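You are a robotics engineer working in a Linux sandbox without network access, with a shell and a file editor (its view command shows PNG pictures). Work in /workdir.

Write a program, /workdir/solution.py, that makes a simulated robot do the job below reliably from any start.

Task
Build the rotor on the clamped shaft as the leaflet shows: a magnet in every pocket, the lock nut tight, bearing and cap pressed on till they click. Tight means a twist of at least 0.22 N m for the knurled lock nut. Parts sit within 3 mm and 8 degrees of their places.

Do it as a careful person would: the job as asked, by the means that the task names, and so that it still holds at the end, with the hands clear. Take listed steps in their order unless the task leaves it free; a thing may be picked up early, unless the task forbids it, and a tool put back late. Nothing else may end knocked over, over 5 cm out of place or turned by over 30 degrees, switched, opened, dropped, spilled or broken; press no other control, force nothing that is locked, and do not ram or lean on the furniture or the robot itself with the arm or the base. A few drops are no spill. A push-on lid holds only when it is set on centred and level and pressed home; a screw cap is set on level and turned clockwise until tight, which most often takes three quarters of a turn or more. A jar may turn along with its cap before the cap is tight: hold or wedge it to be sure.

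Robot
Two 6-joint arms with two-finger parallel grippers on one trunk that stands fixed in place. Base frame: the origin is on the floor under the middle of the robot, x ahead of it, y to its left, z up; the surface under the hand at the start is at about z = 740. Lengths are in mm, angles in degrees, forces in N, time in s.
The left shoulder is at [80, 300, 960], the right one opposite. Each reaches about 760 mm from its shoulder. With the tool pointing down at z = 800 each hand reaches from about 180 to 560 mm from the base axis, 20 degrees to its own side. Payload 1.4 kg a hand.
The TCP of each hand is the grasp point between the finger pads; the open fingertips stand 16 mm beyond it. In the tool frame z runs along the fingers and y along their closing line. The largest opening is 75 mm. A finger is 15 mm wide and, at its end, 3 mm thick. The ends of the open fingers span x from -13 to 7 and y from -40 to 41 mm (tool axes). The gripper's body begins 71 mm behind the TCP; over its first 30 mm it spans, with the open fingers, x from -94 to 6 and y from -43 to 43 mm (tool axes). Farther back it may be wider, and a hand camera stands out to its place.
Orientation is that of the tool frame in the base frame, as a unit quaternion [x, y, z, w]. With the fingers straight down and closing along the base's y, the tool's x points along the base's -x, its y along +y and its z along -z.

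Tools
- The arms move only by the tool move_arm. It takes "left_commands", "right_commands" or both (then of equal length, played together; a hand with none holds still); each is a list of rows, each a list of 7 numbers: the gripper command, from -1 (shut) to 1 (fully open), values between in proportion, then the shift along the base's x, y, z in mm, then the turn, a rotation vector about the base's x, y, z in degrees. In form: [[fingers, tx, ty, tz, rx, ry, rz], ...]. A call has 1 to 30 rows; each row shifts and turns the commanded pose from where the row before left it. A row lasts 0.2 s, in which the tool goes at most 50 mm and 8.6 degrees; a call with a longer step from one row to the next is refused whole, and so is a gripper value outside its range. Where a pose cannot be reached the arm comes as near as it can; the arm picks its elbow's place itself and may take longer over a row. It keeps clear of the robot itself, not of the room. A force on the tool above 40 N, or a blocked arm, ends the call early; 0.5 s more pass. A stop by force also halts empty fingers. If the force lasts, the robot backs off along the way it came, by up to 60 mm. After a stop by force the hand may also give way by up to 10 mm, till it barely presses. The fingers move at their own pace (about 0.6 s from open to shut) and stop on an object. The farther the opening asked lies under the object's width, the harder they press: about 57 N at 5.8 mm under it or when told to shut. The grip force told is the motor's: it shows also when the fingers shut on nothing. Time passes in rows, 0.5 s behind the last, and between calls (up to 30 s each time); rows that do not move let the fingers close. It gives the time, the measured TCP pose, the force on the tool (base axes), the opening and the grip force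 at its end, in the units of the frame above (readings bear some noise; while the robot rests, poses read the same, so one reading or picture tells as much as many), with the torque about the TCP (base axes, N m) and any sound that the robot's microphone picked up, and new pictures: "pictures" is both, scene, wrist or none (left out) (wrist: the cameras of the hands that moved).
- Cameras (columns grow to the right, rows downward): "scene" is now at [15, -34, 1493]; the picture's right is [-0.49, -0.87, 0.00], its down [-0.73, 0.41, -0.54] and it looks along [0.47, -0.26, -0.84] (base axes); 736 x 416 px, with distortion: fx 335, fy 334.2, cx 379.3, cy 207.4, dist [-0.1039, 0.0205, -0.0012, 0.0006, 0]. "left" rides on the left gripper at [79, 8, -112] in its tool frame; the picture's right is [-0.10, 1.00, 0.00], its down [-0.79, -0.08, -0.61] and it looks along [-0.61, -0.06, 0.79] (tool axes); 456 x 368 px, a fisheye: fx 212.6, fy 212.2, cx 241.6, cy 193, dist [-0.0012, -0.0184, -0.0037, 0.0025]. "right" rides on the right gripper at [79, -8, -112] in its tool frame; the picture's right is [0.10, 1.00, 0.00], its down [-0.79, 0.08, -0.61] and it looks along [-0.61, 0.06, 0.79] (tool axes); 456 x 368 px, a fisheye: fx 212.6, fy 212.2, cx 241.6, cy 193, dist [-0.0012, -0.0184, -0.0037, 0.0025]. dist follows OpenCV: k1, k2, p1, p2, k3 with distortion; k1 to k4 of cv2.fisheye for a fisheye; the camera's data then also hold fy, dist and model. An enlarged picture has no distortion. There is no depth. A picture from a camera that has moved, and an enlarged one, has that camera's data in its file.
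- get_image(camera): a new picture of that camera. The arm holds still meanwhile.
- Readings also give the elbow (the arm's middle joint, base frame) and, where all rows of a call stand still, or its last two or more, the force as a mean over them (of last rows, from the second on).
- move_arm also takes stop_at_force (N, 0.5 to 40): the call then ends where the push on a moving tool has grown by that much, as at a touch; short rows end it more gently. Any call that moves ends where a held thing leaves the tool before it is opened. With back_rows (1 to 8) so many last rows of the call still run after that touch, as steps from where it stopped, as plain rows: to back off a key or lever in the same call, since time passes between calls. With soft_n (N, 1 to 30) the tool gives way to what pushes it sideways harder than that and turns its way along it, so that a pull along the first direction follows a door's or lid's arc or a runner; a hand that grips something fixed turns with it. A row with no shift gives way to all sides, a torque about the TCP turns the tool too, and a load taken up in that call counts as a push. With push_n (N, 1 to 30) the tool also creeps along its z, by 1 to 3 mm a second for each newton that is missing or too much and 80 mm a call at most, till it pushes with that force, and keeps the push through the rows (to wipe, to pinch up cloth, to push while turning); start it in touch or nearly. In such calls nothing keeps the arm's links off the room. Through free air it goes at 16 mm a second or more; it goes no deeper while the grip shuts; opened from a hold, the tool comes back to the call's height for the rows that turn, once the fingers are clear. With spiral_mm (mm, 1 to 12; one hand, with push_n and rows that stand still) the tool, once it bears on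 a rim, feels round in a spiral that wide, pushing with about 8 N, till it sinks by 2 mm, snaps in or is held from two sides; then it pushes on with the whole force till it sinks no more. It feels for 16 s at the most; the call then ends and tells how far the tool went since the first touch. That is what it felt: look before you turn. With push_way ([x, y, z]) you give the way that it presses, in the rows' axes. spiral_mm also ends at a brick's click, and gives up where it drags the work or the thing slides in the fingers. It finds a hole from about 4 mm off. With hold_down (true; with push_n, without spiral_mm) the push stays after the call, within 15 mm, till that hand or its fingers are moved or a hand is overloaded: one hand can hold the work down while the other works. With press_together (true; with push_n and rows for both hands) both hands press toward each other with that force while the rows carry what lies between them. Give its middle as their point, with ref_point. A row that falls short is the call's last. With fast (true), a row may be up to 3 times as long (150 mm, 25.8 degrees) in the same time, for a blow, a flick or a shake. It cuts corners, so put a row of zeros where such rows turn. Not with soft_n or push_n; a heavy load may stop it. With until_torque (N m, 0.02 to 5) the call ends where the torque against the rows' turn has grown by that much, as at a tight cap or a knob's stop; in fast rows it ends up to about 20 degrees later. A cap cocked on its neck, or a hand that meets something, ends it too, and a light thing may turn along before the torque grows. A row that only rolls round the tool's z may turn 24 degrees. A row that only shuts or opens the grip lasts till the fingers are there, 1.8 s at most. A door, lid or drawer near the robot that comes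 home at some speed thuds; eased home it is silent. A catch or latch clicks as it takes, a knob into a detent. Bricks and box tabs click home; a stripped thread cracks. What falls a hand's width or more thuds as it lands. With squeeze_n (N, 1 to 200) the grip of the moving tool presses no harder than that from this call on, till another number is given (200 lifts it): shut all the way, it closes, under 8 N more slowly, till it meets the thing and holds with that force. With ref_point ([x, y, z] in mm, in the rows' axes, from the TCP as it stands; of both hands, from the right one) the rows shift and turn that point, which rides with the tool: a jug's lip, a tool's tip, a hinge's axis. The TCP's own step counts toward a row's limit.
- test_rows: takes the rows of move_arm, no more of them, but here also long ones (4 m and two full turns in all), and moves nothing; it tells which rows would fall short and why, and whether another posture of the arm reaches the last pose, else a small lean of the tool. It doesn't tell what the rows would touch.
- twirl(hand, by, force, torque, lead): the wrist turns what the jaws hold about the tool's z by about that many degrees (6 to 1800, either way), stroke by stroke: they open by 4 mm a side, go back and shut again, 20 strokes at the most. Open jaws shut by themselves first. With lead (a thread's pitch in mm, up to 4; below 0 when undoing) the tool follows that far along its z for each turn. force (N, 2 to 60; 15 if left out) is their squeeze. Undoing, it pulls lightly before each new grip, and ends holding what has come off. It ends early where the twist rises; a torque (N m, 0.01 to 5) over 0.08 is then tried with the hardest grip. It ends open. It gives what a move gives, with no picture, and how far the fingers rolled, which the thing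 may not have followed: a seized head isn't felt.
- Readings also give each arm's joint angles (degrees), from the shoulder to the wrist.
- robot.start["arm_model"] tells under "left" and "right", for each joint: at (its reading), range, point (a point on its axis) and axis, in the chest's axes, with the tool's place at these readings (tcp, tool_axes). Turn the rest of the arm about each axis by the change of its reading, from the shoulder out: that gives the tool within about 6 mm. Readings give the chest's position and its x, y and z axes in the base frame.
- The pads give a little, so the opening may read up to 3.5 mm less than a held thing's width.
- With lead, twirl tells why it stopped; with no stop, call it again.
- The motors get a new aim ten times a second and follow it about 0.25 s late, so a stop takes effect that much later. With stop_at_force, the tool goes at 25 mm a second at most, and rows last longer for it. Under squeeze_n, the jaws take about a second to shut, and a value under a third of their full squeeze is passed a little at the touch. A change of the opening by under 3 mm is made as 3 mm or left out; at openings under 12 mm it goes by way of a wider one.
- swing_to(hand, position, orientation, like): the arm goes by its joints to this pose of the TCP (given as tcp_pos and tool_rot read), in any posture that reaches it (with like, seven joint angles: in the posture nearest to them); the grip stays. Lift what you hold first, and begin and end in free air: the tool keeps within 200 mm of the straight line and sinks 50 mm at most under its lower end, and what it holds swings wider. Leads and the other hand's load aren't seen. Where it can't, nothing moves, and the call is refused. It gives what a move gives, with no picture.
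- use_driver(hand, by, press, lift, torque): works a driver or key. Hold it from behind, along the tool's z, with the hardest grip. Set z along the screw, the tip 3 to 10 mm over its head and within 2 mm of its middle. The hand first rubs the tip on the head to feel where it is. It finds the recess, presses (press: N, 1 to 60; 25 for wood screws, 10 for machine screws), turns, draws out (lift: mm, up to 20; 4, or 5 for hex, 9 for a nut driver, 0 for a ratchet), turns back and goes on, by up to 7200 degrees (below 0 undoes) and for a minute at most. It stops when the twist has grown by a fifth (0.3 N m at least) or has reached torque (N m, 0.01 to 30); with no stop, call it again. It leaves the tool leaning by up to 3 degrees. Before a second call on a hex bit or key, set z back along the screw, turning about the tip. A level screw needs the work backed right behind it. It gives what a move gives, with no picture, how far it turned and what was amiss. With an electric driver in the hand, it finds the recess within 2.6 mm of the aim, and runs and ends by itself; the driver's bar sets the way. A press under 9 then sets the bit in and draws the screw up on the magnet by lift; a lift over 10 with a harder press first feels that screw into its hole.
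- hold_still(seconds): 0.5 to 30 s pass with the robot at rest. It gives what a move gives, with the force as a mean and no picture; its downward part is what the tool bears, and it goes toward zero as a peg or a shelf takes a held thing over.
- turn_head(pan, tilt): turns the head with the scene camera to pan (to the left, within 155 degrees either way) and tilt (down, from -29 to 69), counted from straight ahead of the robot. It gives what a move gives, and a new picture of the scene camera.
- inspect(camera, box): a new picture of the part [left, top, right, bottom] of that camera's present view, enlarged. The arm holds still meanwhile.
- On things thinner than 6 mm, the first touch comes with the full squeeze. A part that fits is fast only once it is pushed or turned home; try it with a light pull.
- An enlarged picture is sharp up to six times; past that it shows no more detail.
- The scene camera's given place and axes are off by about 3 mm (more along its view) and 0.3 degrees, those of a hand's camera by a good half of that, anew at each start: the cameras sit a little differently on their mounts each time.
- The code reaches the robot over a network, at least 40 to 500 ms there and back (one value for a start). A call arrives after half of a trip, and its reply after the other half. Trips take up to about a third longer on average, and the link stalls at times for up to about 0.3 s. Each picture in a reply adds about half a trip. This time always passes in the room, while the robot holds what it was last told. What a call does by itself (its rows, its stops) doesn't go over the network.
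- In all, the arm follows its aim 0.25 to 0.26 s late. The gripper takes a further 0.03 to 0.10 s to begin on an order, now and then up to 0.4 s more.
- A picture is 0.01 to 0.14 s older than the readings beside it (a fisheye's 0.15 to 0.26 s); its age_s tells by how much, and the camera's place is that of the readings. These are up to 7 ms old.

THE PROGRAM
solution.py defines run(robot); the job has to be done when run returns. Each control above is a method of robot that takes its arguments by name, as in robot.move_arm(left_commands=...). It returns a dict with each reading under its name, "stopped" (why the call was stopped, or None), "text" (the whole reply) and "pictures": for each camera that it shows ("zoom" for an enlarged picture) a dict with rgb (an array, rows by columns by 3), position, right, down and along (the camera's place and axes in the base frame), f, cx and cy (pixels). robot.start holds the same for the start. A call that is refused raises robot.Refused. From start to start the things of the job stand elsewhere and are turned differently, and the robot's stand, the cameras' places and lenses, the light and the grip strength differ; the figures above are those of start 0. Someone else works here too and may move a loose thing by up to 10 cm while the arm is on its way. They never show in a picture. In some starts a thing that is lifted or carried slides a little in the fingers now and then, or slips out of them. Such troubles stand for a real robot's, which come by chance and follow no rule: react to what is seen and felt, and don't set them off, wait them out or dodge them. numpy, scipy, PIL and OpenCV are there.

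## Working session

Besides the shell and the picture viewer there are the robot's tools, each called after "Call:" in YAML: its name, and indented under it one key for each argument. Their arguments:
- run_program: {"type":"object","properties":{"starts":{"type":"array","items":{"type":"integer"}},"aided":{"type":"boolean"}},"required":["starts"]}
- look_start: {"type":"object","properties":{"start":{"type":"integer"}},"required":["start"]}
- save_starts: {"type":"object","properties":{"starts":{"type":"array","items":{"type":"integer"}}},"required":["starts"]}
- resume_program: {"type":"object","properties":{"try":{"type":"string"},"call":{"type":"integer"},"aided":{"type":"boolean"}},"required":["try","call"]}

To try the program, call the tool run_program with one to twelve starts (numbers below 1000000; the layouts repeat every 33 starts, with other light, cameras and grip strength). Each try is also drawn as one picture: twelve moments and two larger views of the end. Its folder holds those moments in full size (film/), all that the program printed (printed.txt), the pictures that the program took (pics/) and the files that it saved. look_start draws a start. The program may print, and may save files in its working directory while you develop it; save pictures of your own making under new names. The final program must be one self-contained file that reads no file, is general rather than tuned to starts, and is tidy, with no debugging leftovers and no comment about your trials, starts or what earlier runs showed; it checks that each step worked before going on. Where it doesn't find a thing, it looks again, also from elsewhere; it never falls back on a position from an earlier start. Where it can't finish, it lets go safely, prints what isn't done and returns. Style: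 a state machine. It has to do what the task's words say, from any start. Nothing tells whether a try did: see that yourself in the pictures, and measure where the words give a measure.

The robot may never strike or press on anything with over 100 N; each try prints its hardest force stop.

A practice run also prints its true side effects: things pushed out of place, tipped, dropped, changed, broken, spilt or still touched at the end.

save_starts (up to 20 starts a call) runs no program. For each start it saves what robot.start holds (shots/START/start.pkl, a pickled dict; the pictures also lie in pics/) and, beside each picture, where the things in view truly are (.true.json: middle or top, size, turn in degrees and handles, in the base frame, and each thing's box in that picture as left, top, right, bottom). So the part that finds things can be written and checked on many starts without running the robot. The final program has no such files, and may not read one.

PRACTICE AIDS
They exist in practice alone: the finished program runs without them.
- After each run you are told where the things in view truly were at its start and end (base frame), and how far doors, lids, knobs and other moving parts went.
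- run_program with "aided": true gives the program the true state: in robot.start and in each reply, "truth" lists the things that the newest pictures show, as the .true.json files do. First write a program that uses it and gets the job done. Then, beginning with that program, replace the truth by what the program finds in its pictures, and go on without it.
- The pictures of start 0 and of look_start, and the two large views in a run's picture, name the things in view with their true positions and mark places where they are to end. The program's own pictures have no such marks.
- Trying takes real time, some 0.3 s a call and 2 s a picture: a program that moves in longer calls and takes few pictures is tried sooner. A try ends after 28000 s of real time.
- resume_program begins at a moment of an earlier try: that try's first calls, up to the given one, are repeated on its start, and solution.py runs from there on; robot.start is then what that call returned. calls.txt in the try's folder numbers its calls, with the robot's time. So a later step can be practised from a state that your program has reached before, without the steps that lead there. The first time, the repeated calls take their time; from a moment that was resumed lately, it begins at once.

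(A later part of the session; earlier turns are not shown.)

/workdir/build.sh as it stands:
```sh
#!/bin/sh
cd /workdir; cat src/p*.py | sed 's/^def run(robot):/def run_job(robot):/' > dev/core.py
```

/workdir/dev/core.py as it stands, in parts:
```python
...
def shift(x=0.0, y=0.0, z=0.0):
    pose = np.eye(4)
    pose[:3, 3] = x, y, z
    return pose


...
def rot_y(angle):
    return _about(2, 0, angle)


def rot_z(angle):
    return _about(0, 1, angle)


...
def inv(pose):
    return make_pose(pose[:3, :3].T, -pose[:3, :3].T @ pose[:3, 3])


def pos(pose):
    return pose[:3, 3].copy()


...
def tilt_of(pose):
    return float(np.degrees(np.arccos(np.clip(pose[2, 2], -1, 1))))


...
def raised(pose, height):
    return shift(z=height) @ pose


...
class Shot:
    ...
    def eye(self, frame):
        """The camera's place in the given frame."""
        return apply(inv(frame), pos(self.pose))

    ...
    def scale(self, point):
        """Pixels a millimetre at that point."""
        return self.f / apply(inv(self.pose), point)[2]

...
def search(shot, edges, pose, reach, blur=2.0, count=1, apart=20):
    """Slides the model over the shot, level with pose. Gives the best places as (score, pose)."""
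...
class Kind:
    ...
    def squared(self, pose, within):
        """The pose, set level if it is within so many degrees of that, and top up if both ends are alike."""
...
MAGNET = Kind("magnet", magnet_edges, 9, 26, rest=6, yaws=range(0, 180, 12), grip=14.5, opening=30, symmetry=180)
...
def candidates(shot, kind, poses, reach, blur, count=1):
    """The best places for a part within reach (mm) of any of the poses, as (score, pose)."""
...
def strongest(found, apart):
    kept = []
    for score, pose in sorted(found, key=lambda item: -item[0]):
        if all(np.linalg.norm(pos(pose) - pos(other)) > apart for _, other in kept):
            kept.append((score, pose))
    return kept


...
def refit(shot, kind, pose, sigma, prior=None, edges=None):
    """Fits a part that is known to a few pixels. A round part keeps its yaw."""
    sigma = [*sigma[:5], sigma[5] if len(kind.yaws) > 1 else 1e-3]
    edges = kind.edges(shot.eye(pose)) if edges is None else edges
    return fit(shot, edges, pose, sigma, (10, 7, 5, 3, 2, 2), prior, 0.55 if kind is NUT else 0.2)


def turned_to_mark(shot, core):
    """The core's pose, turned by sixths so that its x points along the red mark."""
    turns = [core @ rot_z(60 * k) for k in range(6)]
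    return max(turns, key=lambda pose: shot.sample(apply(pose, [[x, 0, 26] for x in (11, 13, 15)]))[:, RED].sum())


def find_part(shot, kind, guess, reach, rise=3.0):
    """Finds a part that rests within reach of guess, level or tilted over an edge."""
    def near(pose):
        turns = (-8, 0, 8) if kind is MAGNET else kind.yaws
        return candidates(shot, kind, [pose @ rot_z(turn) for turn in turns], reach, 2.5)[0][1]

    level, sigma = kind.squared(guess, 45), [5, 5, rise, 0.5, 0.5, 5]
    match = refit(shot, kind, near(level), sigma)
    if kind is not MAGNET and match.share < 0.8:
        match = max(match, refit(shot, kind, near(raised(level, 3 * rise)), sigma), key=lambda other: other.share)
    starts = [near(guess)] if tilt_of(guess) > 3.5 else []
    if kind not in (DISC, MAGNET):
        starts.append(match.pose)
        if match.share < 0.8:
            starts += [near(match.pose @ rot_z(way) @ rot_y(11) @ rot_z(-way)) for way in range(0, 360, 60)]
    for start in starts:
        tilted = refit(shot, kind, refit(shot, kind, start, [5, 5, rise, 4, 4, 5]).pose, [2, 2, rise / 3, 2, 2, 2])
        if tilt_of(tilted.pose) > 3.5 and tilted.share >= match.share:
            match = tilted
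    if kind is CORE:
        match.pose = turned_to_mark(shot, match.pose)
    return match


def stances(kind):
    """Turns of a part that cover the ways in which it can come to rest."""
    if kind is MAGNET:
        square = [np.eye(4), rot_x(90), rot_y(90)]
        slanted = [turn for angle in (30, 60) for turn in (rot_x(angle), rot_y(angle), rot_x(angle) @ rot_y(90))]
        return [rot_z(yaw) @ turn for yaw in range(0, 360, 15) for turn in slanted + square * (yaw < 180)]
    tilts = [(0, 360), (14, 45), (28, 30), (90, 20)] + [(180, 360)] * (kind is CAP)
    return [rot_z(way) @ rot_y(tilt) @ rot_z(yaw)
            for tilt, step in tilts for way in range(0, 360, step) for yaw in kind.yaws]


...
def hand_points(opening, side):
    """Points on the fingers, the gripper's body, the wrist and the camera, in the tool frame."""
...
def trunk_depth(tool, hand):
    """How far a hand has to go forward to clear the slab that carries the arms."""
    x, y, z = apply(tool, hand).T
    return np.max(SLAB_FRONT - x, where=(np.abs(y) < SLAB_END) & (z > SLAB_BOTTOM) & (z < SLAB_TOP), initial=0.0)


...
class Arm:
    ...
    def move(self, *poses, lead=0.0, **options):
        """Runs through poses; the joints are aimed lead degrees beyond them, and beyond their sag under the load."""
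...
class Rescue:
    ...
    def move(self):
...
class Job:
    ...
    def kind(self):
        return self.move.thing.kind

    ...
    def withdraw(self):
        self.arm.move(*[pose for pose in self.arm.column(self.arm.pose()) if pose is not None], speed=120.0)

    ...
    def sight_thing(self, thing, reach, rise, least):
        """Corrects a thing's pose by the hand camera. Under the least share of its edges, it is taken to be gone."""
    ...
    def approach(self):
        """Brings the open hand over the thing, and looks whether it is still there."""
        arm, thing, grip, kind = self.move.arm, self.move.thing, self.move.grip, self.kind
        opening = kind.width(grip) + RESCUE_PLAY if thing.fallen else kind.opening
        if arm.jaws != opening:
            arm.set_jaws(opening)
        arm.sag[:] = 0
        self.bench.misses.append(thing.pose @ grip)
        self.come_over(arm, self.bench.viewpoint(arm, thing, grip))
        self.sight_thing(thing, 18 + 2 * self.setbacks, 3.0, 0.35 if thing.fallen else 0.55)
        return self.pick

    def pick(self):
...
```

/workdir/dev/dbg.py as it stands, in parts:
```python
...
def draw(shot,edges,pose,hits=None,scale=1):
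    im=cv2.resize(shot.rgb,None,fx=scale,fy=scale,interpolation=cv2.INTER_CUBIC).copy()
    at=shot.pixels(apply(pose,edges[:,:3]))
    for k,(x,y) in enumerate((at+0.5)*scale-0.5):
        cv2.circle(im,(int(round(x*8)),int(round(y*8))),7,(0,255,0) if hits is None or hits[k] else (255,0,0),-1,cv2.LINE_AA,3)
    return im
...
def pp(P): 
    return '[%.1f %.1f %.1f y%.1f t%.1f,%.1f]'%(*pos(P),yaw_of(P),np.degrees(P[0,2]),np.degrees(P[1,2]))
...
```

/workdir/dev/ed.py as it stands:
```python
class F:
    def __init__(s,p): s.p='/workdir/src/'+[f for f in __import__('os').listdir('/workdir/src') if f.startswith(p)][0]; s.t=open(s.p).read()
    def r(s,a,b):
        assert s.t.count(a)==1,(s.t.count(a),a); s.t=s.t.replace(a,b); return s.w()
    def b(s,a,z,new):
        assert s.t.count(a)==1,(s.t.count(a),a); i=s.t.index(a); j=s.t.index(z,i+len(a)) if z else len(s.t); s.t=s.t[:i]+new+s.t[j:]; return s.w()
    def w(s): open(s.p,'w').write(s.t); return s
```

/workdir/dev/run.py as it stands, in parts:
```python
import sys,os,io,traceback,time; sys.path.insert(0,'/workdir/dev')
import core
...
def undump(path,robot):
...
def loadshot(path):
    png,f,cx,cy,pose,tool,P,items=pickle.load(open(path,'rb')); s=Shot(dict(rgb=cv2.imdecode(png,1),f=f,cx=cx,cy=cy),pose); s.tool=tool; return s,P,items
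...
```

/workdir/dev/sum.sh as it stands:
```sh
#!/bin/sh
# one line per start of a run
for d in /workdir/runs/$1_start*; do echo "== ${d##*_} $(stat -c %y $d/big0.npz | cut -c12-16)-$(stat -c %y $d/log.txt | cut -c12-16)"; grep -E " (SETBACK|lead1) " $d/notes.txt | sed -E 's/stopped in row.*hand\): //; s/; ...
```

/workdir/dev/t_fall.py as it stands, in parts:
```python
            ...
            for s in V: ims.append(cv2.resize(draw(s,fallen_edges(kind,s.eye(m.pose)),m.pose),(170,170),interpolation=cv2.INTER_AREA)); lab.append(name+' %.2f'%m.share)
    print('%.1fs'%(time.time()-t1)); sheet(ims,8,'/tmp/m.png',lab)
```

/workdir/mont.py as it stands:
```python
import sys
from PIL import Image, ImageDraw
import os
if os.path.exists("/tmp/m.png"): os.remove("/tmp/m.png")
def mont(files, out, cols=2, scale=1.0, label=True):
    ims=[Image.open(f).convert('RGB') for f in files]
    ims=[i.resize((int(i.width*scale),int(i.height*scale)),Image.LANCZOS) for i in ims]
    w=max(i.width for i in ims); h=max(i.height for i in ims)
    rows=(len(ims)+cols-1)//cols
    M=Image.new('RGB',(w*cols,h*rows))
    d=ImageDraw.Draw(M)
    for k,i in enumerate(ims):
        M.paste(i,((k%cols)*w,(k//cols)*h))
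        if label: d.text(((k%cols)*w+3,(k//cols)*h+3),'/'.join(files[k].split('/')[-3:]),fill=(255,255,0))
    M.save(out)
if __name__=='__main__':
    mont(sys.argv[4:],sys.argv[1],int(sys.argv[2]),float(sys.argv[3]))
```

```bash
cd /workdir; cat > dev/t_m76.py <<'E'
import sys,glob; sys.path.insert(0,'/workdir/dev')
from run import *
from core import *
os.chdir('/workdir/runs/067_start76')
class R: pass
job,_=undump('st/936.pkl',R())
s,P,it=loadshot('sh/0938_see.pk')
g=job.move.thing.pose
print(pp(g),s.eye(g).round(0))
ims=[]
for sc,p in candidates(s,MAGNET,[g@rot_z(t) for t in(-8,0,8)],22,2.5,3)+[(0,g)]:
    m=refit(s,MAGNET,p,[5,5,3,.5,.5,5]); print(round(sc,2),pp(inv(g)@p),round(m.share,2),pp(inv(g)@m.pose))
    e=MAGNET.edges(s.eye(p)); ims.append(draw(s,e,m.pose,m.hits))
cv2.imwrite('/tmp/m.png',np.hstack([i[120:330,110:400,::-1] for i in ims]))
E
python dev/t_m76.py
```

```text
[166.2 446.7 745.2 y23.3 t-0.0,-0.0] [ 68.   9. 246.]
0.47 [3.3 7.6 -0.0 y-0.0 t0.0,-0.0] 0.46 [3.3 7.4 0.1 y0.2 t-0.0,-0.0]
0 [0.0 0.0 0.0 y-0.0 t0.0,-0.0] 0.74 [-0.5 0.1 2.1 y0.5 t-0.0,-0.1]
```

View /tmp/m.png

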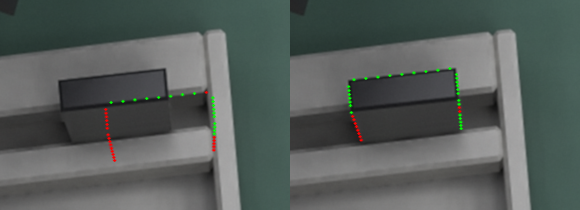

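```bash
cd /workdir; cat > dev/t_m2.py <<'E'
import sys,glob,re; sys.path.insert(0,'/workdir/dev')
from run import *
from core import *
ims=[];n=0
fs=sorted(glob.glob('/workdir/runs/06[4-7]_start*/sh/*_see.pk'))
for f in fs:
    s,P,it=loadshot(f)
    if it[1]!='magnet' or tilt_of(P)>12: continue
    x,y,z,yaw=map(float,re.findall(r'-?\d+\.\d+',it[3])[:4])
    g=P@inv(shift(x,y,z)@rot_z(yaw)); g=MAGNET.squared(g,45)
    far=np.linalg.norm(s.eye(g))>205
    reach,rise=(18,3.0) if far else (5,1.5)
    n+=1
    if float(it[2])>0.85: continue
    sc=s.scale(pos(g)); found=[]
    for t in(-8,0,8):
        p=g@rot_z(t); found+=search(s,MAGNET.edges(s.eye(p)),p,reach*sc,2.5,2,3*sc)
    ms=[refit(s,MAGNET,p,[5,5,rise,.5,.5,5]) for p in [g]+[p for _,p in strongest(found,3)[:3]]]
    m=max(ms,key=lambda m:m.share)
    d=np.linalg.norm((pos(m.pose)-pos(P))[:2])
    if d>2.5 and m.share>float(it[2]):
        print(len(ims)//2,f[14:-7].replace('_start','/').replace('/sh/',' '),far,it[2],it[3][:18],'->%.2f'%m.share,pp(inv(g)@m.pose)[:18],ms.index(m))
        for Q in(P,m.pose):
            ims.append(cv2.resize(draw(s,MAGNET.edges(s.eye(Q)),Q,None)[78:378,78:378,::-1],(150,150),interpolation=cv2.INTER_AREA))
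print(n)
ims+=[ims[0]*0]*(-len(ims)%8)
cv2.imwrite('/tmp/m.png',np.vstack([np.hstack(ims[i:i+8]) for i in range(0,len(ims),8)]))
E
timeout 560 python dev/t_m2.py
```

```text
0 064/34 0227 True 0.64 [-6.4 7.1 -3.2 y-0 ->0.92 [-2.9 7.3 -1.9 y-0 2
1 064/34 0264 True 0.69 [-5.0 7.3 -2.1 y0. ->0.97 [-1.2 7.6 -1.5 y0. 2
2 064/34 0447 True 0.67 [-6.5 6.7 -2.6 y-0 ->0.95 [-2.6 6.9 -2.0 y-0 2
3 064/35 0617 False 0.52 [3.1 -2.0 0.4 y-8. ->0.73 [3.5 5.9 2.5 y-0.4 2
4 064/38 0260 True 0.62 [-6.6 0.4 -1.2 y-0 ->0.92 [-2.5 0.4 -0.8 y-0 0
5 064/38 0405 True 0.67 [-5.8 0.7 -1.6 y-0 ->1.00 [-2.2 0.8 -0.6 y-0 0
6 064/39 0219 True 0.67 [-5.0 4.1 -1.7 y-1 ->0.97 [-2.5 4.2 0.9 y-1. 2
7 064/52 0122 False 0.64 [4.5 1.4 -0.3 y-0. ->0.82 [0.9 1.4 0.1 y-0.2 2
8 064/52 0374 False 0.64 [4.2 -0.0 -0.7 y0. ->0.82 [0.9 -0.0 0.2 y0.4 0
9 065/43 0588 True 0.33 [-0.8 12.4 0.0 y7. ->0.77 [-3.5 -1.1 3.3 y1. 2
10 065/47 0265 True 0.64 [-4.5 2.9 -1.4 y0. ->0.97 [-1.3 3.0 0.2 y0.4 2
11 065/47 0526 True 0.67 [-4.9 1.7 -1.1 y-0 ->0.82 [-1.9 1.8 1.1 y-0. 2
12 065/47 0563 True 0.64 [-4.1 3.2 -1.7 y-0 ->0.97 [-1.4 3.3 1.1 y0.2 2
13 065/66 0525 False 0.59 [0.3 -4.5 1.0 y1.3 ->0.71 [0.2 1.7 2.8 y0.2  2
14 066/46 0275 True 0.74 [-4.8 2.0 -2.3 y-0 ->1.00 [-1.0 2.2 -1.8 y0. 2
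15 066/46 0568 True 0.62 [-4.4 1.9 -3.5 y0. ->1.00 [-1.8 2.0 -1.4 y0. 0
16 066/68 0673 False 0.48 [3.1 -4.0 -0.2 y-1 ->0.64 [3.3 6.4 2.8 y-0.4 2
17 066/80 0197 True 0.56 [-5.8 1.1 -1.0 y-0 ->1.00 [0.4 1.3 -3.5 y0.1 0
18 067/71 0226 True 0.62 [-7.9 2.7 -2.1 y-0 ->0.97 [-3.9 2.8 -1.6 y-0 2
19 067/71 0262 True 0.62 [-6.3 3.6 -1.6 y0. ->0.95 [-2.6 3.7 -0.7 y0. 2
20 067/71 0444 True 0.67 [-6.8 2.2 -0.7 y-0 ->0.95 [-2.9 2.3 0.0 y0.0 2
21 067/72 0185 True 0.64 [-6.6 4.3 -2.5 y0. ->0.95 [-3.0 4.5 -1.4 y0. 2
22 067/72 0518 True 0.67 [-8.3 6.6 -3.2 y0. ->1.00 [-5.6 6.7 -1.1 y0. 2
23 067/74 0130 False 0.67 [4.0 2.2 -0.3 y-0. ->0.77 [0.4 2.2 0.1 y-0.1 2
24 067/76 0457 False 0.62 [-4.0 -0.8 -0.4 y- ->0.90 [-0.9 -0.8 1.0 y-0 0
25 067/76 0492 False 0.59 [-4.4 -0.2 -0.2 y- ->0.92 [-1.0 -0.2 0.7 y-0 0
26 067/76 0761 True 0.46 [3.3 7.5 0.1 y1.1  ->0.74 [-0.5 0.1 1.8 y0.4 0
27 067/76 0844 True 0.46 [4.1 6.6 0.1 y2.0  ->0.67 [0.4 -0.8 2.0 y0.7 0
28 067/76 0938 True 0.46 [3.3 7.4 0.1 y0.2  ->0.74 [-0.5 0.0 2.1 y0.6 0
29 067/76 1036 True 0.59 [22.3 -2.5 4.3 y0. ->0.62 [9.3 -2.7 -0.5 y0. 1
30 067/76 1127 True 0.46 [3.6 6.1 0.0 y0.8  ->0.72 [-0.3 -1.3 1.3 y0. 0
31 067/76 1227 True 0.46 [3.0 7.4 0.1 y0.2  ->0.69 [-0.8 0.1 2.2 y0.4 0
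32 067/76 1407 True 0.49 [4.7 6.3 0.5 y1.3  ->0.72 [0.7 -1.1 1.4 y0.7 0
792
```

```bash
cd /workdir; python -c "
import cv2,numpy as np
i=cv2.imread('/tmp/m.png'); t=[i[150*(k//4):150*(k//4)+150,300*(k%4):300*(k%4)+300] for k in (0,3,7,9,13,16,24,29)]
cv2.imwrite('/tmp/m2.png',np.vstack([np.hstack(t[:4]),np.hstack(t[4:])]))"
```

```text
(no output)
```

View /tmp/m2.png

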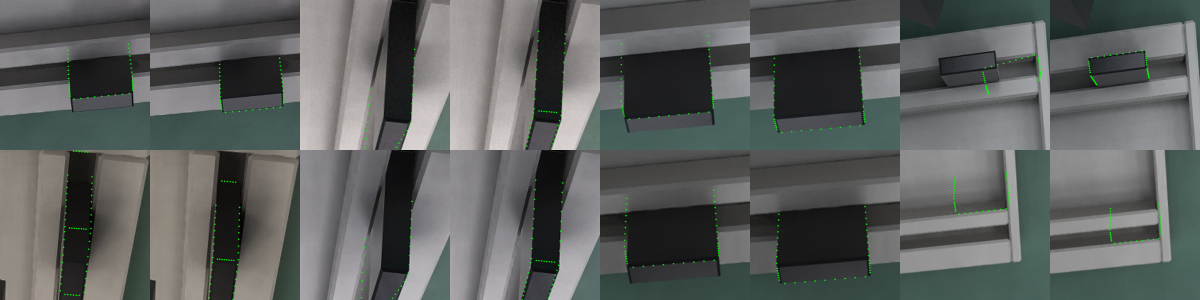

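```bash
cd /workdir/dev; cat > /tmp/e2.py <<'E'
import sys; sys.path.insert(0,'/workdir/dev')
from ed import F
f=F('p3')
f.b('''def find_part(shot, kind, guess, reach, rise=3.0):''','''def stances(kind):''','''def places_near(shot, kind, pose, reach):
    """Poses to start a fit from. There are several for a magnet, whose edges are easily taken for one another."""
    if kind is not MAGNET:
        return [candidates(shot, kind, [pose @ rot_z(turn) for turn in kind.yaws], reach, 2.5)[0][1]]
    scale, found = shot.scale(pos(pose)), []
    for other in (pose @ rot_z(turn) for turn in (-8, 0, 8)):
        found += search(shot, kind.edges(shot.eye(other)), other, reach * scale, 2.5, 2, 3 * scale)
    return [pose] + [other for _, other in strongest(found, 3)[:3]]


def find_part(shot, kind, guess, reach, rise=3.0):
    """Finds a part that rests within reach of guess, level or tilted over an edge."""
    def near(*poses):
        return [start for pose in poses for start in places_near(shot, kind, pose, reach)]

    def best_fit(starts):
        return max((refit(shot, kind, start, [5, 5, rise, 0.5, 0.5, 5]) for start in starts), key=share_of)

    level = kind.squared(guess, 45)
    match = best_fit(near(level))
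    if kind is not MAGNET and match.share < 0.8:
        match = max(match, best_fit(near(raised(level, 3 * rise))), key=share_of)
    starts = near(guess) if tilt_of(guess) > 3.5 else []
    if kind not in (DISC, MAGNET):
        starts.append(match.pose)
        if match.share < 0.8:
            starts += near(*[match.pose @ rot_z(way) @ rot_y(11) @ rot_z(-way) for way in range(0, 360, 60)])
    for start in starts:
        tilted = refit(shot, kind, refit(shot, kind, start, [5, 5, rise, 4, 4, 5]).pose, [2, 2, rise / 3, 2, 2, 2])
        if tilt_of(tilted.pose) > 3.5 and tilted.share >= match.share:
            match = tilted
    if kind is CORE:
        match.pose = turned_to_mark(shot, match.pose)
    return match


''')
f=F('p7')
f.r("""        self.sight_thing(thing, 18 + 2 * self.setbacks, 3.0, 0.35 if thing.fallen else 0.55)
        return self.pick
""","""        least = 0.35 if thing.fallen else 0.55 - 0.03 * self.setbacks
        self.sight_thing(thing, 18 + 2 * self.setbacks, 3.0, least)
        if not self.setbacks and trunk_depth(thing.pose @ grip, hand_points(opening, arm.side)) > 3:
            self.withdraw()
            return self.choose
        return self.pick
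""")
E
python /tmp/e2.py; cd ..; grep -n "class Match" -A8 src/p2_vision.py; grep -n "lambda match: match.share[,)]\|lambda other: other.share" src/*.py | cut -c1-170
```

```text
166:class Match:
167-    """A fitted pose, the share of the model's points that lie on edges, and which these are."""
168-
169-    def __init__(self, pose, share, hits=None):
170-        self.pose, self.share, self.hits = pose, share, hits
171-
172-
173-def fit(shot, edges, pose, sigma, reaches=(6, 4, 3, 2, 2), prior=None, slack=0.15):
174-    """Fits a model's pose to a shot.
src/p7_job.py:198:        match = max(matches, key=lambda match: match.share, default=Match(None, 0.0))
src/p7_job.py:224:        worse, better = sorted((find_part(shot, MAGNET, guess, 16) for shot in shots), key=lambda match: match.share)
src/p7_job.py:613:                     for turn in (0, -5, 5)), key=lambda match: match.share)
```

```bash
cd /workdir/dev; cat > /tmp/e3.py <<'E'
import sys; sys.path.insert(0,'/workdir/dev')
from ed import F
f=F('p2')
f.r('''        self.pose, self.share, self.hits = pose, share, hits

''','''        self.pose, self.share, self.hits = pose, share, hits


def share_of(match):
    return match.share

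''')
f=F('p7')
f.t=f.t.replace("key=lambda match: match.share,","key=share_of,").replace("key=lambda match: match.share)","key=share_of)"); f.w()
E
python /tmp/e3.py; cd ..; ./build.sh; grep -n "share_of" src/*.py | wc -l; sed -i 's/^    sc=s.scale(pos(g)); found=\[\]$/    ms=[find_part(s,MAGNET,g,reach,rise)]; m=ms[0]/; /for t in(-8,0,8):/d; /p=g@rot_z(t); found/d; /ms=\[refit/d' dev/t_m2.py; sed -i 's/06\[4-7\]_start\*/067_start7[16]/' dev/t_m2.py; timeout 500 python dev/t_m2.py | tail -5
w(){ awk -v a=$2 -v b=$3 '$1>=a && $1<=b' runs/067_start$1/notes.txt | cut -c1-130; echo; }; w 81 248 272 | grep -v ==; grep -E "^(25[7-9]|26[0-9]) " runs/067_start81/log.txt | cut -c1-170
```

```text
6
8 067/76 1036 True 0.59 [22.3 -2.5 4.3 y0. ->0.62 [9.3 -2.7 -0.5 y0. 0
9 067/76 1127 True 0.46 [3.6 6.1 0.0 y0.8  ->0.72 [-0.3 -1.3 1.3 y0. 0
10 067/76 1227 True 0.46 [3.0 7.4 0.1 y0.2  ->0.69 [-0.8 0.1 2.2 y0.4 0
11 067/76 1407 True 0.49 [4.7 6.3 0.5 y1.3  ->0.72 [0.7 -1.1 1.4 y0.7 0
57
250 see core 1.00 [1.3 -1.0 1.1 y-0.1 t-0.1,-0.0]
253 grip 57.40 [0.9 -0.3 0.4 y0.0 t0.0,0.0] [0.4 0.5 1.6]
256 held 1.00 [-0.1 -0.6 0.7 y-0.1 t0.1,0.0]
256 carry 0.00 None 0
259 held 1.00 [0.1 -0.1 0.1 y0.0 t-0.0,0.0]
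260 plate 0.82 [-1.8 -0.6 1.1 y0.1 t0.0,-0.1]
261 seated disc 0.39 [-0.8 0.1 0.0 y0.0 t-0.0,0.0]
266 SETBACK something is in the way of the left hand
271 held 1.00 [0.0 0.1 -0.1 y0.0 t-0.1,0.0]
271 carry 6.00 None 0

257 t667 move_ l n18 g-1.00 [210.0, 68.3, -7.6, -4.8, -4.1, -80.5]  p[503.4, 121.4, 921.3] F[2.7, -1.4, -1.7] T[0.03, 0.02, -0.01] w57.4 
258 t668 move_ l n2 g-1.00 [0.1, -0.0, -2.0, -0.0, -0.0, 0.0]  p[503.7, 121.2, 919.1] F[0.3, -0.3, -2.9] T[0.03, 0.03, 0.06] w57.4 
262 t669 move_ l n2 g-1.00 [3.2, -0.1, -1.5, -0.7, 0.1, -0.0]  p[504.3, 121.5, 919.1] F[-1.0, 0.1, -3.9] T[0.02, 0.02, 0.01] w57.4 
263 t670 move_ l n2 g-1.00 [3.2, -0.9, -18.0, 0.1, -0.1, -0.1]  p[509.4, 119.3, 903.4] F[0.3, 0.3, -3.2] T[-0.01, 0.04, -0.01] w57.4 
264 t671 move_ l n2 g-1.00 [-1.0, 0.9, -14.1, 0.1, 0.3, 0.1]  p[508.9, 119.3, 902.8] F[2.2, -1.4, 5.9] T[0.04, 0.1, -0.02] w57.4 
265 t672 move_ l n2 g-1.00 [-1.1, 1.1, -11.2, 0.3, 0.7, 0.2]  p[508.9, 120.5, 902.2] F[-0.9, 0.1, 6.6] T[0.06, 0.09, 0.0] w57.4 
266 t673 move_ l n2 g-1.00 [-1.4, 0.2, -10.8, 0.5, 1.2, -0.0]  p[509.0, 120.4, 901.6] F[-1.1, 0.8, 8.1] T[0.07, 0.16, 0.0] w57.4 
267 t674 move_ l n2 g-1.00 [1.0, -3.6, 34.7, -1.1, -3.5, 0.1]  p[508.2, 118.7, 903.7] F[1.6, -1.1, 0.0] T[0.03, 0.03, 0.02] w57.4 
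268 t676 move_ l n4 g-1.00 [-1.3, -1.5, 18.0, -0.2, -0.7, -0.2]  p[504.7, 117.8, 910.7] F[0.0, 0.2, -3.9] T[0.02, -0.01, 0.0] w57.4 
269 t677 move_ l n2 g-1.00 [-4.5, -0.5, 9.3, 0.3, 1.0, -0.1]  p[501.2, 117.3, 924.0] F[-1.0, 0.5, -3.6] T[-0.04, -0.06, -0.02] w57.4 
```

Call:
run_program:
  starts: [109,76,83,84,85,77,78,79]

```text
start 109: the program ran to its end; ended at 1812 s after 939 calls; force stops 0; side effects: none; picture: runs/068_start109/film.png
truly, at the start (base frame, mm): balance disc middle [653.0, 262.0, 759.0], turned -44.0 degrees; rotor core middle [580.0, 215.0, 758.0], turned -132.0 degrees; magnet block middle [200.0, 355.0, 759.0], turned -66.0 degrees; magnet block middle [219.0, 313.0, 759.0], turned -66.0 degrees; magnet block middle [213.0, 462.0, 759.0], turned -66.0 degrees; magnet block middle [231.0, 420.0, 759.0], turned -66.0 degrees; balance disc middle [721.0, 196.0, 759.0], turned -44.0 degrees; rotor core middle [454.0, 120.0, 753.0], turned 85.0 degrees; magnet block middle [250.0, 378.0, 759.0], turned -66.0 degrees; magnet block middle [269.0, 336.0, 759.0], turned -66.0 degrees; magnet block middle [263.0, 484.0, 759.0], turned -66.0 degrees; magnet block middle [282.0, 442.0, 759.0], turned -66.0 degrees; magnet block middle [300.0, 400.0, 759.0], turned -66.0 degrees; magnet block middle [319.0, 358.0, 759.0], turned -66.0 degrees; knurled lock nut middle [541.0, 395.0, 746.0], turned -25.0 degrees; red-sealed bearing middle [350.0, 244.0, 744.0], turned -97.0 degrees
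truly, at the end (base frame, mm): balance disc middle [449.0, 336.0, 786.0], turned -148.0 degrees; rotor core middle [449.0, 336.0, 802.0], turned -44.0 degrees; magnet block middle [427.0, 341.0, 802.0], turned 75.0 degrees; magnet block middle [433.0, 320.0, 827.0], turned -46.0 degrees; magnet block middle [455.0, 314.0, 802.0], turned -164.0 degrees; magnet block middle [428.0, 342.0, 827.0], turned -106.0 degrees; balance disc middle [449.0, 336.0, 843.0], turned -99.0 degrees; rotor core middle [449.0, 336.0, 828.0], turned -46.0 degrees; magnet block middle [464.0, 352.0, 802.0], turned -44.0 degrees; magnet block middle [465.0, 351.0, 827.0], turned -46.0 degrees; magnet block middle [455.0, 314.0, 827.0], turned -167.0 degrees; magnet block middle [470.0, 330.0, 802.0], turned -104.0 degrees; magnet block middle [470.0, 330.0, 827.0], turned -106.0 degrees; magnet block middle [433.0, 320.0, 802.0], turned -44.0 degrees; knurled lock nut middle [449.0, 336.0, 852.0], turned -75.0 degrees; red-sealed bearing middle [449.0, 336.0, 866.0], turned 138.0 degrees
left 0 setbacks 0

start 76: the program ran to its end; ended at 3412 s after 1446 calls; force stops 0; side effects: none; picture: runs/068_start76/film.png
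truly, at the start (base frame, mm): balance disc middle [653.0, 262.0, 759.0], turned -44.0 degrees; rotor core middle [580.0, 215.0, 758.0], turned -132.0 degrees; magnet block middle [200.0, 355.0, 759.0], turned -66.0 degrees; magnet block middle [219.0, 313.0, 759.0], turned -66.0 degrees; magnet block middle [213.0, 462.0, 759.0], turned -66.0 degrees; magnet block middle [231.0, 420.0, 759.0], turned -66.0 degrees; balance disc middle [721.0, 196.0, 759.0], turned -44.0 degrees; rotor core middle [454.0, 120.0, 753.0], turned 85.0 degrees; magnet block middle [250.0, 378.0, 759.0], turned -66.0 degrees; magnet block middle [269.0, 336.0, 759.0], turned -66.0 degrees; magnet block middle [263.0, 484.0, 759.0], turned -66.0 degrees; magnet block middle [282.0, 442.0, 759.0], turned -66.0 degrees; magnet block middle [300.0, 400.0, 759.0], turned -66.0 degrees; magnet block middle [319.0, 358.0, 759.0], turned -66.0 degrees; knurled lock nut middle [541.0, 395.0, 746.0], turned -25.0 degrees; red-sealed bearing middle [350.0, 244.0, 744.0], turned -97.0 degrees
truly, at the end (base frame, mm): balance disc middle [653.0, 262.0, 759.0], turned -44.0 degrees; rotor core middle [449.0, 336.0, 802.0], turned -46.0 degrees; magnet block middle [201.0, 368.0, 759.0], turned -61.0 degrees; magnet block middle [427.0, 342.0, 802.0], turned 74.0 degrees; magnet block middle [434.0, 320.0, 827.0], turned -42.0 degrees; magnet block middle [427.0, 341.0, 827.0], turned 78.0 degrees; magnet block middle [454.0, 314.0, 802.0], turned -166.0 degrees; balance disc middle [449.0, 336.0, 787.0], turned -107.0 degrees; rotor core middle [449.0, 336.0, 828.0], turned -42.0 degrees; magnet block middle [464.0, 352.0, 802.0], turned -45.0 degrees; magnet block middle [471.0, 331.0, 827.0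], turned -103.0 degrees; magnet block middle [470.0, 330.0, 802.0], turned -106.0 degrees; magnet block middle [464.0, 353.0, 827.0], turned -42.0 degrees; magnet block middle [433.0, 320.0, 802.0], turned -48.0 degrees; magnet block middle [443.0, 357.0, 802.0], turned 15.0 degrees; knurled lock nut middle [541.0, 395.0, 746.0], turned -25.0 degrees
left 5 setbacks 10

start 83: the program ran to its end; ended at 1911 s after 919 calls; force stops 0; side effects: none; picture: runs/068_start83/film.png
truly, at the start (base frame, mm): balance disc middle [529.0, -150.0, 759.0], turned -88.0 degrees; rotor core middle [607.0, 67.0, 753.0], turned -98.0 degrees; magnet block middle [414.0, 319.0, 759.0], turned -117.0 degrees; magnet block middle [393.0, 278.0, 759.0], turned -117.0 degrees; magnet block middle [372.0, 237.0, 759.0], turned -117.0 degrees; magnet block middle [351.0, 196.0, 759.0], turned -117.0 degrees; magnet block middle [463.0, 294.0, 759.0], turned -117.0 degrees; magnet block middle [442.0, 253.0, 759.0], turned -117.0 degrees; balance disc middle [531.0, -245.0, 759.0], turned -88.0 degrees; rotor core middle [484.0, -461.0, 753.0], turned 24.0 degrees; magnet block middle [421.0, 212.0, 759.0], turned -117.0 degrees; magnet block middle [400.0, 171.0, 759.0], turned -117.0 degrees; magnet block middle [512.0, 269.0, 759.0], turned -117.0 degrees; magnet block middle [491.0, 228.0, 759.0], turned -117.0 degrees; magnet block middle [470.0, 187.0, 759.0], turned -117.0 degrees; magnet block middle [449.0, 146.0, 759.0], turned -117.0 degrees
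truly, at the end (base frame, mm): balance disc middle [455.0, 20.0, 786.0], turned -88.0 degrees; rotor core middle [455.0, 20.0, 828.0], turned -89.0 degrees; magnet block middle [467.0, 1.0, 827.0], turned -148.0 degrees; magnet block middle [444.0, 1.0, 827.0], turned 151.0 degrees; magnet block middle [432.0, 20.0, 802.0], turned -91.0 degrees; magnet block middle [466.0, 40.0, 827.0], turned -30.0 degrees; magnet block middle [466.0, 1.0, 802.0], turned -151.0 degrees; magnet block middle [466.0, 39.0, 802.0], turned -29.0 degrees; balance disc middle [455.0, 20.0, 843.0], turned -79.0 degrees; rotor core middle [455.0, 20.0, 802.0], turned -90.0 degrees; magnet block middle [477.0, 20.0, 802.0], turned -90.0 degrees; magnet block middle [432.0, 20.0, 827.0], turned -89.0 degrees; magnet block middle [443.0, 40.0, 802.0], turned -150.0 degrees; magnet block middle [477.0, 21.0, 827.0], turned -88.0 degrees; magnet block middle [444.0, 1.0, 802.0], turned 150.0 degrees; magnet block middle [444.0, 39.0, 827.0], turned -148.0 degrees
left 0 setbacks 0

start 84: the program ran to its end; ended at 1776 s after 917 calls; force stops 0; side effects: none; picture: runs/068_start84/film.png
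truly, at the start (base frame, mm): balance disc middle [503.0, -195.0, 759.0], turned -87.0 degrees; rotor core middle [338.0, 2.0, 753.0], turned -161.0 degrees; magnet block middle [438.0, 247.0, 759.0], turned -94.0 degrees; magnet block middle [435.0, 201.0, 759.0], turned -94.0 degrees; magnet block middle [431.0, 155.0, 759.0], turned -94.0 degrees; magnet block middle [428.0, 109.0, 759.0], turned -94.0 degrees; magnet block middle [493.0, 243.0, 759.0], turned -94.0 degrees; magnet block middle [489.0, 197.0, 759.0], turned -94.0 degrees; balance disc middle [508.0, -290.0, 759.0], turned -87.0 degrees; rotor core middle [593.0, -26.0, 753.0], turned -37.0 degrees; magnet block middle [486.0, 151.0, 759.0], turned -94.0 degrees; magnet block middle [483.0, 105.0, 759.0], turned -94.0 degrees; magnet block middle [547.0, 239.0, 759.0], turned -94.0 degrees; magnet block middle [544.0, 193.0, 759.0], turned -94.0 degrees; magnet block middle [541.0, 147.0, 759.0], turned -94.0 degrees; magnet block middle [538.0, 101.0, 759.0], turned -94.0 degrees
truly, at the end (base frame, mm): balance disc middle [455.0, -30.0, 786.0], turned -39.0 degrees; rotor core middle [455.0, -30.0, 828.0], turned -89.0 degrees; magnet block middle [433.0, -30.0, 827.0], turned -89.0 degrees; magnet block middle [477.0, -31.0, 802.0], turned -92.0 degrees; magnet block middle [467.0, -11.0, 802.0], turned -32.0 degrees; magnet block middle [443.0, -49.0, 802.0], turned -31.0 degrees; magnet block middle [444.0, -49.0, 827.0], turned -29.0 degrees; balance disc middle [455.0, -30.0, 843.0], turned -17.0 degrees; rotor core middle [455.0, -30.0, 802.0], turned -92.0 degrees; magnet block middle [466.0, -10.0, 828.0], turned -29.0 degrees; magnet block middle [444.0, -10.0, 827.0], turned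 -149.0 degrees; magnet block middle [466.0, -49.0, 827.0], turned -150.0 degrees; magnet block middle [445.0, -10.0, 802.0], turned -152.0 degrees; knurled lock nut middle [455.0, -30.0, 852.0], turned 31.0 degrees; red-sealed bearing middle [455.0, -30.0, 866.0], turned 123.0 degrees; encoder cap middle [455.0, -30.0, 880.0], turned -4.0 degrees
left 0 setbacks 0

start 85: the program ran to its end; ended at 2145 s after 950 calls; force stops 0; side effects: none; picture: runs/068_start85/film.png
truly, at the start (base frame, mm): balance disc middle [510.0, -219.0, 759.0], turned -92.0 degrees; rotor core middle [324.0, -527.0, 753.0], turned 136.0 degrees; magnet block middle [424.0, 292.0, 759.0], turned -105.0 degrees; magnet block middle [412.0, 247.0, 759.0], turned -105.0 degrees; magnet block middle [400.0, 203.0, 759.0], turned -105.0 degrees; magnet block middle [389.0, 158.0, 759.0], turned -105.0 degrees; magnet block middle [477.0, 278.0, 759.0], turned -105.0 degrees; magnet block middle [465.0, 233.0, 759.0], turned -105.0 degrees; balance disc middle [506.0, -314.0, 759.0], turned -92.0 degrees; rotor core middle [646.0, -403.0, 753.0], turned -60.0 degrees; magnet block middle [454.0, 189.0, 759.0], turned -105.0 degrees; magnet block middle [442.0, 144.0, 759.0], turned -105.0 degrees; magnet block middle [530.0, 264.0, 759.0], turned -105.0 degrees; magnet block middle [519.0, 219.0, 759.0], turned -105.0 degrees; magnet block middle [507.0, 175.0, 759.0], turned -105.0 degrees; magnet block middle [495.0, 130.0, 759.0], turned -105.0 degrees
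truly, at the end (base frame, mm): balance disc middle [454.0, -30.0, 843.0], turned -103.0 degrees; rotor core middle [455.0, -30.0, 802.0], turned -88.0 degrees; magnet block middle [443.0, -11.0, 827.0], turned -150.0 degrees; magnet block middle [443.0, -11.0, 802.0], turned -148.0 degrees; magnet block middle [477.0, -29.0, 827.0], turned -89.0 degrees; magnet block middle [467.0, -49.0, 827.0], turned -149.0 degrees; magnet block middle [466.0, -10.0, 802.0], turned 151.0 degrees; magnet block middle [444.0, -49.0, 827.0], turned 151.0 degrees; balance disc middle [455.0, -30.0, 786.0], turned -91.0 degrees; rotor core middle [455.0, -30.0, 828.0], turned -89.0 degrees; magnet block middle [477.0, -29.0, 802.0], turned 93.0 degrees; magnet block middle [444.0, -49.0, 802.0], turned -29.0 degrees; magnet block middle [466.0, -10.0, 827.0], turned 151.0 degrees; magnet block middle [433.0, -30.0, 802.0], turned -89.0 degrees; magnet block middle [467.0, -48.0, 802.0], turned 32.0 degrees; knurled lock nut middle [455.0, -30.0, 852.0], turned -56.0 degrees
left 0 setbacks 0

start 77: the program ran to its end; ended at 1524 s after 918 calls; force stops 0; side effects: none; picture: runs/068_start77/film.png
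truly, at the start (base frame, mm): balance disc middle [515.0, -289.0, 759.0], turned -81.0 degrees; rotor core middle [537.0, -117.0, 753.0], turned 76.0 degrees; magnet block middle [245.0, 64.0, 759.0], turned -52.0 degrees; magnet block middle [273.0, 28.0, 759.0], turned -52.0 degrees; magnet block middle [302.0, -8.0, 759.0], turned -52.0 degrees; magnet block middle [330.0, -44.0, 759.0], turned -52.0 degrees; magnet block middle [288.0, 98.0, 759.0], turned -52.0 degrees; magnet block middle [316.0, 62.0, 759.0], turned -52.0 degrees; balance disc middle [530.0, -383.0, 759.0], turned -81.0 degrees; rotor core middle [534.0, -630.0, 753.0], turned 65.0 degrees; magnet block middle [345.0, 26.0, 759.0], turned -52.0 degrees; magnet block middle [373.0, -10.0, 759.0], turned -52.0 degrees; magnet block middle [331.0, 132.0, 759.0], turned -52.0 degrees; magnet block middle [359.0, 96.0, 759.0], turned -52.0 degrees; magnet block middle [388.0, 60.0, 759.0], turned -52.0 degrees; magnet block middle [416.0, 24.0, 759.0], turned -52.0 degrees
truly, at the end (base frame, mm): balance disc middle [406.0, -130.0, 786.0], turned -167.0 degrees; rotor core middle [405.0, -130.0, 802.0], turned -86.0 degrees; magnet block middle [415.0, -110.0, 802.0], turned -26.0 degrees; magnet block middle [417.0, -149.0, 802.0], turned -147.0 degrees; magnet block middle [393.0, -112.0, 802.0], turned 34.0 degrees; magnet block middle [382.0, -132.0, 802.0], turned -87.0 degrees; magnet block middle [415.0, -110.0, 827.0], turned -29.0 degrees; magnet block middle [383.0, -131.0, 827.0], turned -87.0 degrees; balance disc middle [406.0, -130.0, 843.0], turned -100.0 degrees; rotor core middle [405.0, -130.0, 828.0], turned -87.0 degrees; magnet block middle [395.0, -150.0, 827.0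], turned -27.0 degrees; magnet block middle [427.0, -129.0, 802.0], turned -86.0 degrees; magnet block middle [395.0, -151.0, 802.0], turned -25.0 degrees; magnet block middle [417.0, -149.0, 827.0], turned -148.0 degrees; magnet block middle [427.0, -130.0, 827.0], turned -88.0 degrees; magnet block middle [393.0, -111.0, 827.0], turned 33.0 degrees
left 0 setbacks 0

start 78: the program ran to its end; ended at 2118 s after 946 calls; force stops 0; side effects: none; picture: runs/068_start78/film.png
truly, at the start (base frame, mm): balance disc middle [498.0, -272.0, 759.0], turned -86.0 degrees; rotor core middle [604.0, -320.0, 753.0], turned -128.0 degrees; magnet block middle [452.0, 252.0, 759.0], turned -111.0 degrees; magnet block middle [436.0, 209.0, 759.0], turned -111.0 degrees; magnet block middle [420.0, 166.0, 759.0], turned -111.0 degrees; magnet block middle [404.0, 123.0, 759.0], turned -111.0 degrees; magnet block middle [504.0, 233.0, 759.0], turned -111.0 degrees; magnet block middle [488.0, 190.0, 759.0], turned -111.0 degrees; balance disc middle [504.0, -367.0, 759.0], turned -86.0 degrees; rotor core middle [548.0, -67.0, 753.0], turned 117.0 degrees; magnet block middle [472.0, 147.0, 759.0], turned -111.0 degrees; magnet block middle [455.0, 104.0, 759.0], turned -111.0 degrees; magnet block middle [555.0, 214.0, 759.0], turned -111.0 degrees; magnet block middle [539.0, 171.0, 759.0], turned -111.0 degrees; magnet block middle [523.0, 127.0, 759.0], turned -111.0 degrees; magnet block middle [507.0, 84.0, 759.0], turned -111.0 degrees
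truly, at the end (base frame, mm): balance disc middle [455.0, -80.0, 786.0], turned -117.0 degrees; rotor core middle [455.0, -80.0, 802.0], turned -94.0 degrees; magnet block middle [465.0, -60.0, 828.0], turned 153.0 degrees; magnet block middle [442.0, -98.0, 802.0], turned 146.0 degrees; magnet block middle [477.0, -79.0, 828.0], turned -87.0 degrees; magnet block middle [467.0, -99.0, 828.0], turned -147.0 degrees; magnet block middle [467.0, -61.0, 802.0], turned 148.0 degrees; balance disc middle [455.0, -80.0, 843.0], turned -105.0 degrees; rotor core middle [455.0, -80.0, 828.0], turned -87.0 degrees; magnet block middle [477.0, -81.0, 802.0], turned -94.0 degrees; magnet block middle [445.0, -100.0, 828.0], turned 153.0 degrees; magnet block middle [445.0, -60.0, 802.0], turned -153.0 degrees; magnet block middle [443.0, -61.0, 828.0], turned -147.0 degrees; magnet block middle [433.0, -81.0, 828.0], turned -87.0 degrees; knurled lock nut middle [455.0, -80.0, 852.0], turned 157.0 degrees; red-sealed bearing middle [455.0, -80.0, 866.0], turned -162.0 degrees
left 0 setbacks 0

start 79: the program ran to its end; ended at 1731 s after 913 calls; force stops 0; side effects: none; picture: runs/068_start79/film.png
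truly, at the start (base frame, mm): balance disc middle [510.0, -257.0, 759.0], turned -96.0 degrees; rotor core middle [512.0, -559.0, 753.0], turned 130.0 degrees; magnet block middle [345.0, 177.0, 759.0], turned -82.0 degrees; magnet block middle [351.0, 132.0, 759.0], turned -82.0 degrees; magnet block middle [357.0, 86.0, 759.0], turned -82.0 degrees; magnet block middle [363.0, 41.0, 759.0], turned -82.0 degrees; magnet block middle [399.0, 185.0, 759.0], turned -82.0 degrees; magnet block middle [406.0, 139.0, 759.0], turned -82.0 degrees; balance disc middle [500.0, -352.0, 759.0], turned -96.0 degrees; rotor core middle [612.0, -311.0, 753.0], turned -13.0 degrees; magnet block middle [412.0, 93.0, 759.0], turned -82.0 degrees; magnet block middle [418.0, 48.0, 759.0], turned -82.0 degrees; magnet block middle [454.0, 192.0, 759.0], turned -82.0 degrees; magnet block middle [460.0, 146.0, 759.0], turned -82.0 degrees; magnet block middle [466.0, 101.0, 759.0], turned -82.0 degrees; magnet block middle [472.0, 55.0, 759.0], turned -82.0 degrees
truly, at the end (base frame, mm): balance disc middle [455.0, -80.0, 786.0], turned -136.0 degrees; rotor core middle [455.0, -80.0, 802.0], turned -92.0 degrees; magnet block middle [444.0, -99.0, 827.0], turned -31.0 degrees; magnet block middle [478.0, -81.0, 827.0], turned -90.0 degrees; magnet block middle [444.0, -61.0, 802.0], turned 29.0 degrees; magnet block middle [465.0, -100.0, 802.0], turned -152.0 degrees; magnet block middle [467.0, -61.0, 827.0], turned -29.0 degrees; magnet block middle [443.0, -99.0, 802.0], turned -32.0 degrees; balance disc middle [455.0, -80.0, 843.0], turned -127.0 degrees; rotor core middle [455.0, -80.0, 828.0], turned -91.0 degrees; magnet block middle [466.0, -61.0, 802.0], turned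 -31.0 degrees; magnet block middle [466.0, -99.0, 827.0], turned -150.0 degrees; magnet block middle [432.0, -80.0, 802.0], turned -92.0 degrees; magnet block middle [444.0, -61.0, 827.0], turned -151.0 degrees; magnet block middle [433.0, -80.0, 827.0], turned -91.0 degrees; magnet block middle [477.0, -81.0, 802.0], turned -91.0 degrees
left 0 setbacks 0
```

```bash
cd /workdir; dev/sum.sh 068 10
```

```text
== start109 04:41-05:17
652 something is in the way of the left hand
== start76 04:41-05:37
585 the magnet is not where it was
610 lead1 magnet 0.28 [729 196 747 y-84 t-48,-4]
616 lead1 magnet 0.19 [675 239 739 y-75 t-47,-13]
622 lead1 magnet 0.00 None
628 lead1 magnet 0.21 [399 323 751 y-145 t-31,48]
636 lead1 magnet 0.38 [234 294 758 y125 t-23,52]
651 lead1 magnet 0.23 [447 400 741 y-136 t-33,32]
657 lead1 magnet 0.33 [437 349 748 y164 t-27,4]
663 lead1 magnet 0.00 None
670 lead1 magnet 0.31 [470 315 764 y27 t23,-39]
== start77 04:41-05:07
82 the disc does not lie in its place
108 lead1 disc 0.77 [404 -129 787 y0 t0,1]
802 the grip on the nut missed
== start78 04:40-05:16
84 the disc does not lie in its place
110 lead1 disc 0.74 [450 -77 784 y-45 t-0,-0]
== start79 04:40-05:11
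83 the disc does not lie in its place
109 lead1 disc 0.74 [458 -84 786 y-89 t-0,0]
== start83 04:40-05:20
== start84 04:41-05:16
== start85 04:40-05:18
```

```bash
cd /workdir; w(){ awk -v a=$2 -v b=$3 '$1>=a && $1<=b' runs/068_start$1/notes.txt | cut -c1-130; echo; }; w 76 578 586 | grep -v ==;  awk '$1>=586' runs/068_start76/notes.txt | grep -E "SETBACK|plan magnet|see mag|grip |channel 0.[5-9]|lead1 magnet 0.[5-9]" | cut -c1-120 | head -30; grep -h "seated disc" runs/06[5-8]_start*/notes.txt | awk '$1<135{print $4}' | tr '\n' ' '; cd runs; python ../mont.py /tmp/m.png 4 0.65 068_start76/sh/0585_see.jpg 068_start77/sh/0082_seated.jpg 068_start78/sh/0084_seated.jpg 068_start79/sh/0083_seated.jpg
```

```text
580 see magnet 0.62 [-4.9 -0.3 1.0 y0.1 t-0.0,-0.0]
585 see magnet 0.23 [1.1 -0.6 -0.0 y-5.9 t0.0,-0.0]
585 SETBACK the magnet is not where it was

670 plan magnet 14.58 left [3.4 0.0 32.2 y180.0 t-19.6,0.0] [166.6 441.2 746.0 y24.4 t-0.0,0.0] 4 False
672 see magnet 0.77 [-3.2 -0.5 1.5 y-0.0 t-0.0,-0.1]
677 see magnet 0.77 [-1.5 -0.3 0.4 y-0.1 t-0.0,0.0]
680 grip 16.80 [1.3 -0.9 0.4 y0.0 t0.0,0.0] [-0.9  0.5  0.4]
705 SETBACK no magnet is to be seen and reached
752 lead1 magnet 0.53 [169.8 434.9 751.5 y-155.9 t-23.5,52.2]
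785 SETBACK no magnet is to be seen and reached
826 lead1 magnet 0.53 [261.3 496.1 752.3 y-155.7 t-11.6,-6.8]
832 lead1 magnet 0.53 [155.8 458.9 755.0 y25.5 t23.9,-52.0]
840 lead1 magnet 0.52 [158.9 454.3 751.7 y22.6 t3.3,-29.1]
878 plan magnet 0.40 left [-1.8 -0.0 21.4 y0.0 t8.4,0.0] [261.3 496.1 752.3 y-155.7 t-11.6,-6.8] None True
882 see magnet 0.70 [-0.5 0.7 -0.2 y0.0 t-0.0,0.0]
891 grip 0.00 [-0.8 -1.2 -5.1 y0.0 t0.0,0.0] [-0.1 -0.2  0.5]
891 SETBACK the grip on the magnet missed
942 lead1 magnet 0.56 [156.5 457.9 751.7 y24.6 t24.2,-51.8]
950 lead1 magnet 0.51 [158.4 457.9 755.0 y24.5 t23.9,-52.1]
975 SETBACK no magnet is to be seen and reached
1021 lead1 magnet 0.52 [158.3 459.2 752.8 y24.3 t23.6,-52.2]
1027 lead1 magnet 0.54 [161.1 446.8 735.8 y-155.0 t-4.2,16.2]
1065 SETBACK no magnet is to be seen and reached
1111 lead1 magnet 0.52 [155.5 459.0 755.0 y24.9 t23.8,-52.1]
1117 lead1 magnet 0.50 [170.1 436.6 751.2 y-155.2 t-23.7,52.2]
1155 plan magnet 28.66 left [9.6 13.8 13.0 y128.8 t-44.7,-35.9] [155.5 459.0 755.0 y24.9 t23.8,-52.1] None True
1159 see magnet 0.70 [1.7 -0.3 1.4 y0.0 t-0.0,0.0]
1168 grip 0.00 [-3.9 0.9 -0.1 y0.0 t0.0,0.0] [0.5 0.2 0.7]
1168 SETBACK the grip on the magnet missed
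1218 lead1 magnet 0.66 [160.2 442.5 754.6 y26.8 t25.9,-51.1]
1218 plan magnet 37.70 left [2.4 -16.6 13.0 y-155.0 t-24.2,51.9] [172.0 419.3 754.6 y26.8 t-25.9,51.1] None True
1221 see magnet 0.36 [1.1 0.1 1.3 y-0.0 t0.0,-0.0]
1230 grip 0.00 [-1.7 0.8 -0.3 y0.0 t0.0,0.0] [-1.1 -1.   2.6]
0.52 0.48 0.63 0.39 0.59 0.39 0.72 0.39 0.65 0.46 0.61 0.48 0.54 0.48 0.50 0.50 0.43 0.46 0.48 0.50 0.50 0.43 0.48 0.61 0.72 0.61 0.63 0.52 0.52 0.41 0.67 0.52 0.67 0.54 0.65 0.41 0.52 0.43 0.78 0.50 0.50 0.48 0.76 0.43 0.59 0.41 0.63 0.43 0.39 0.43 0.43 0.50 0.43 0.46 0.74 0.70 0.63 0.59 0.43 
```

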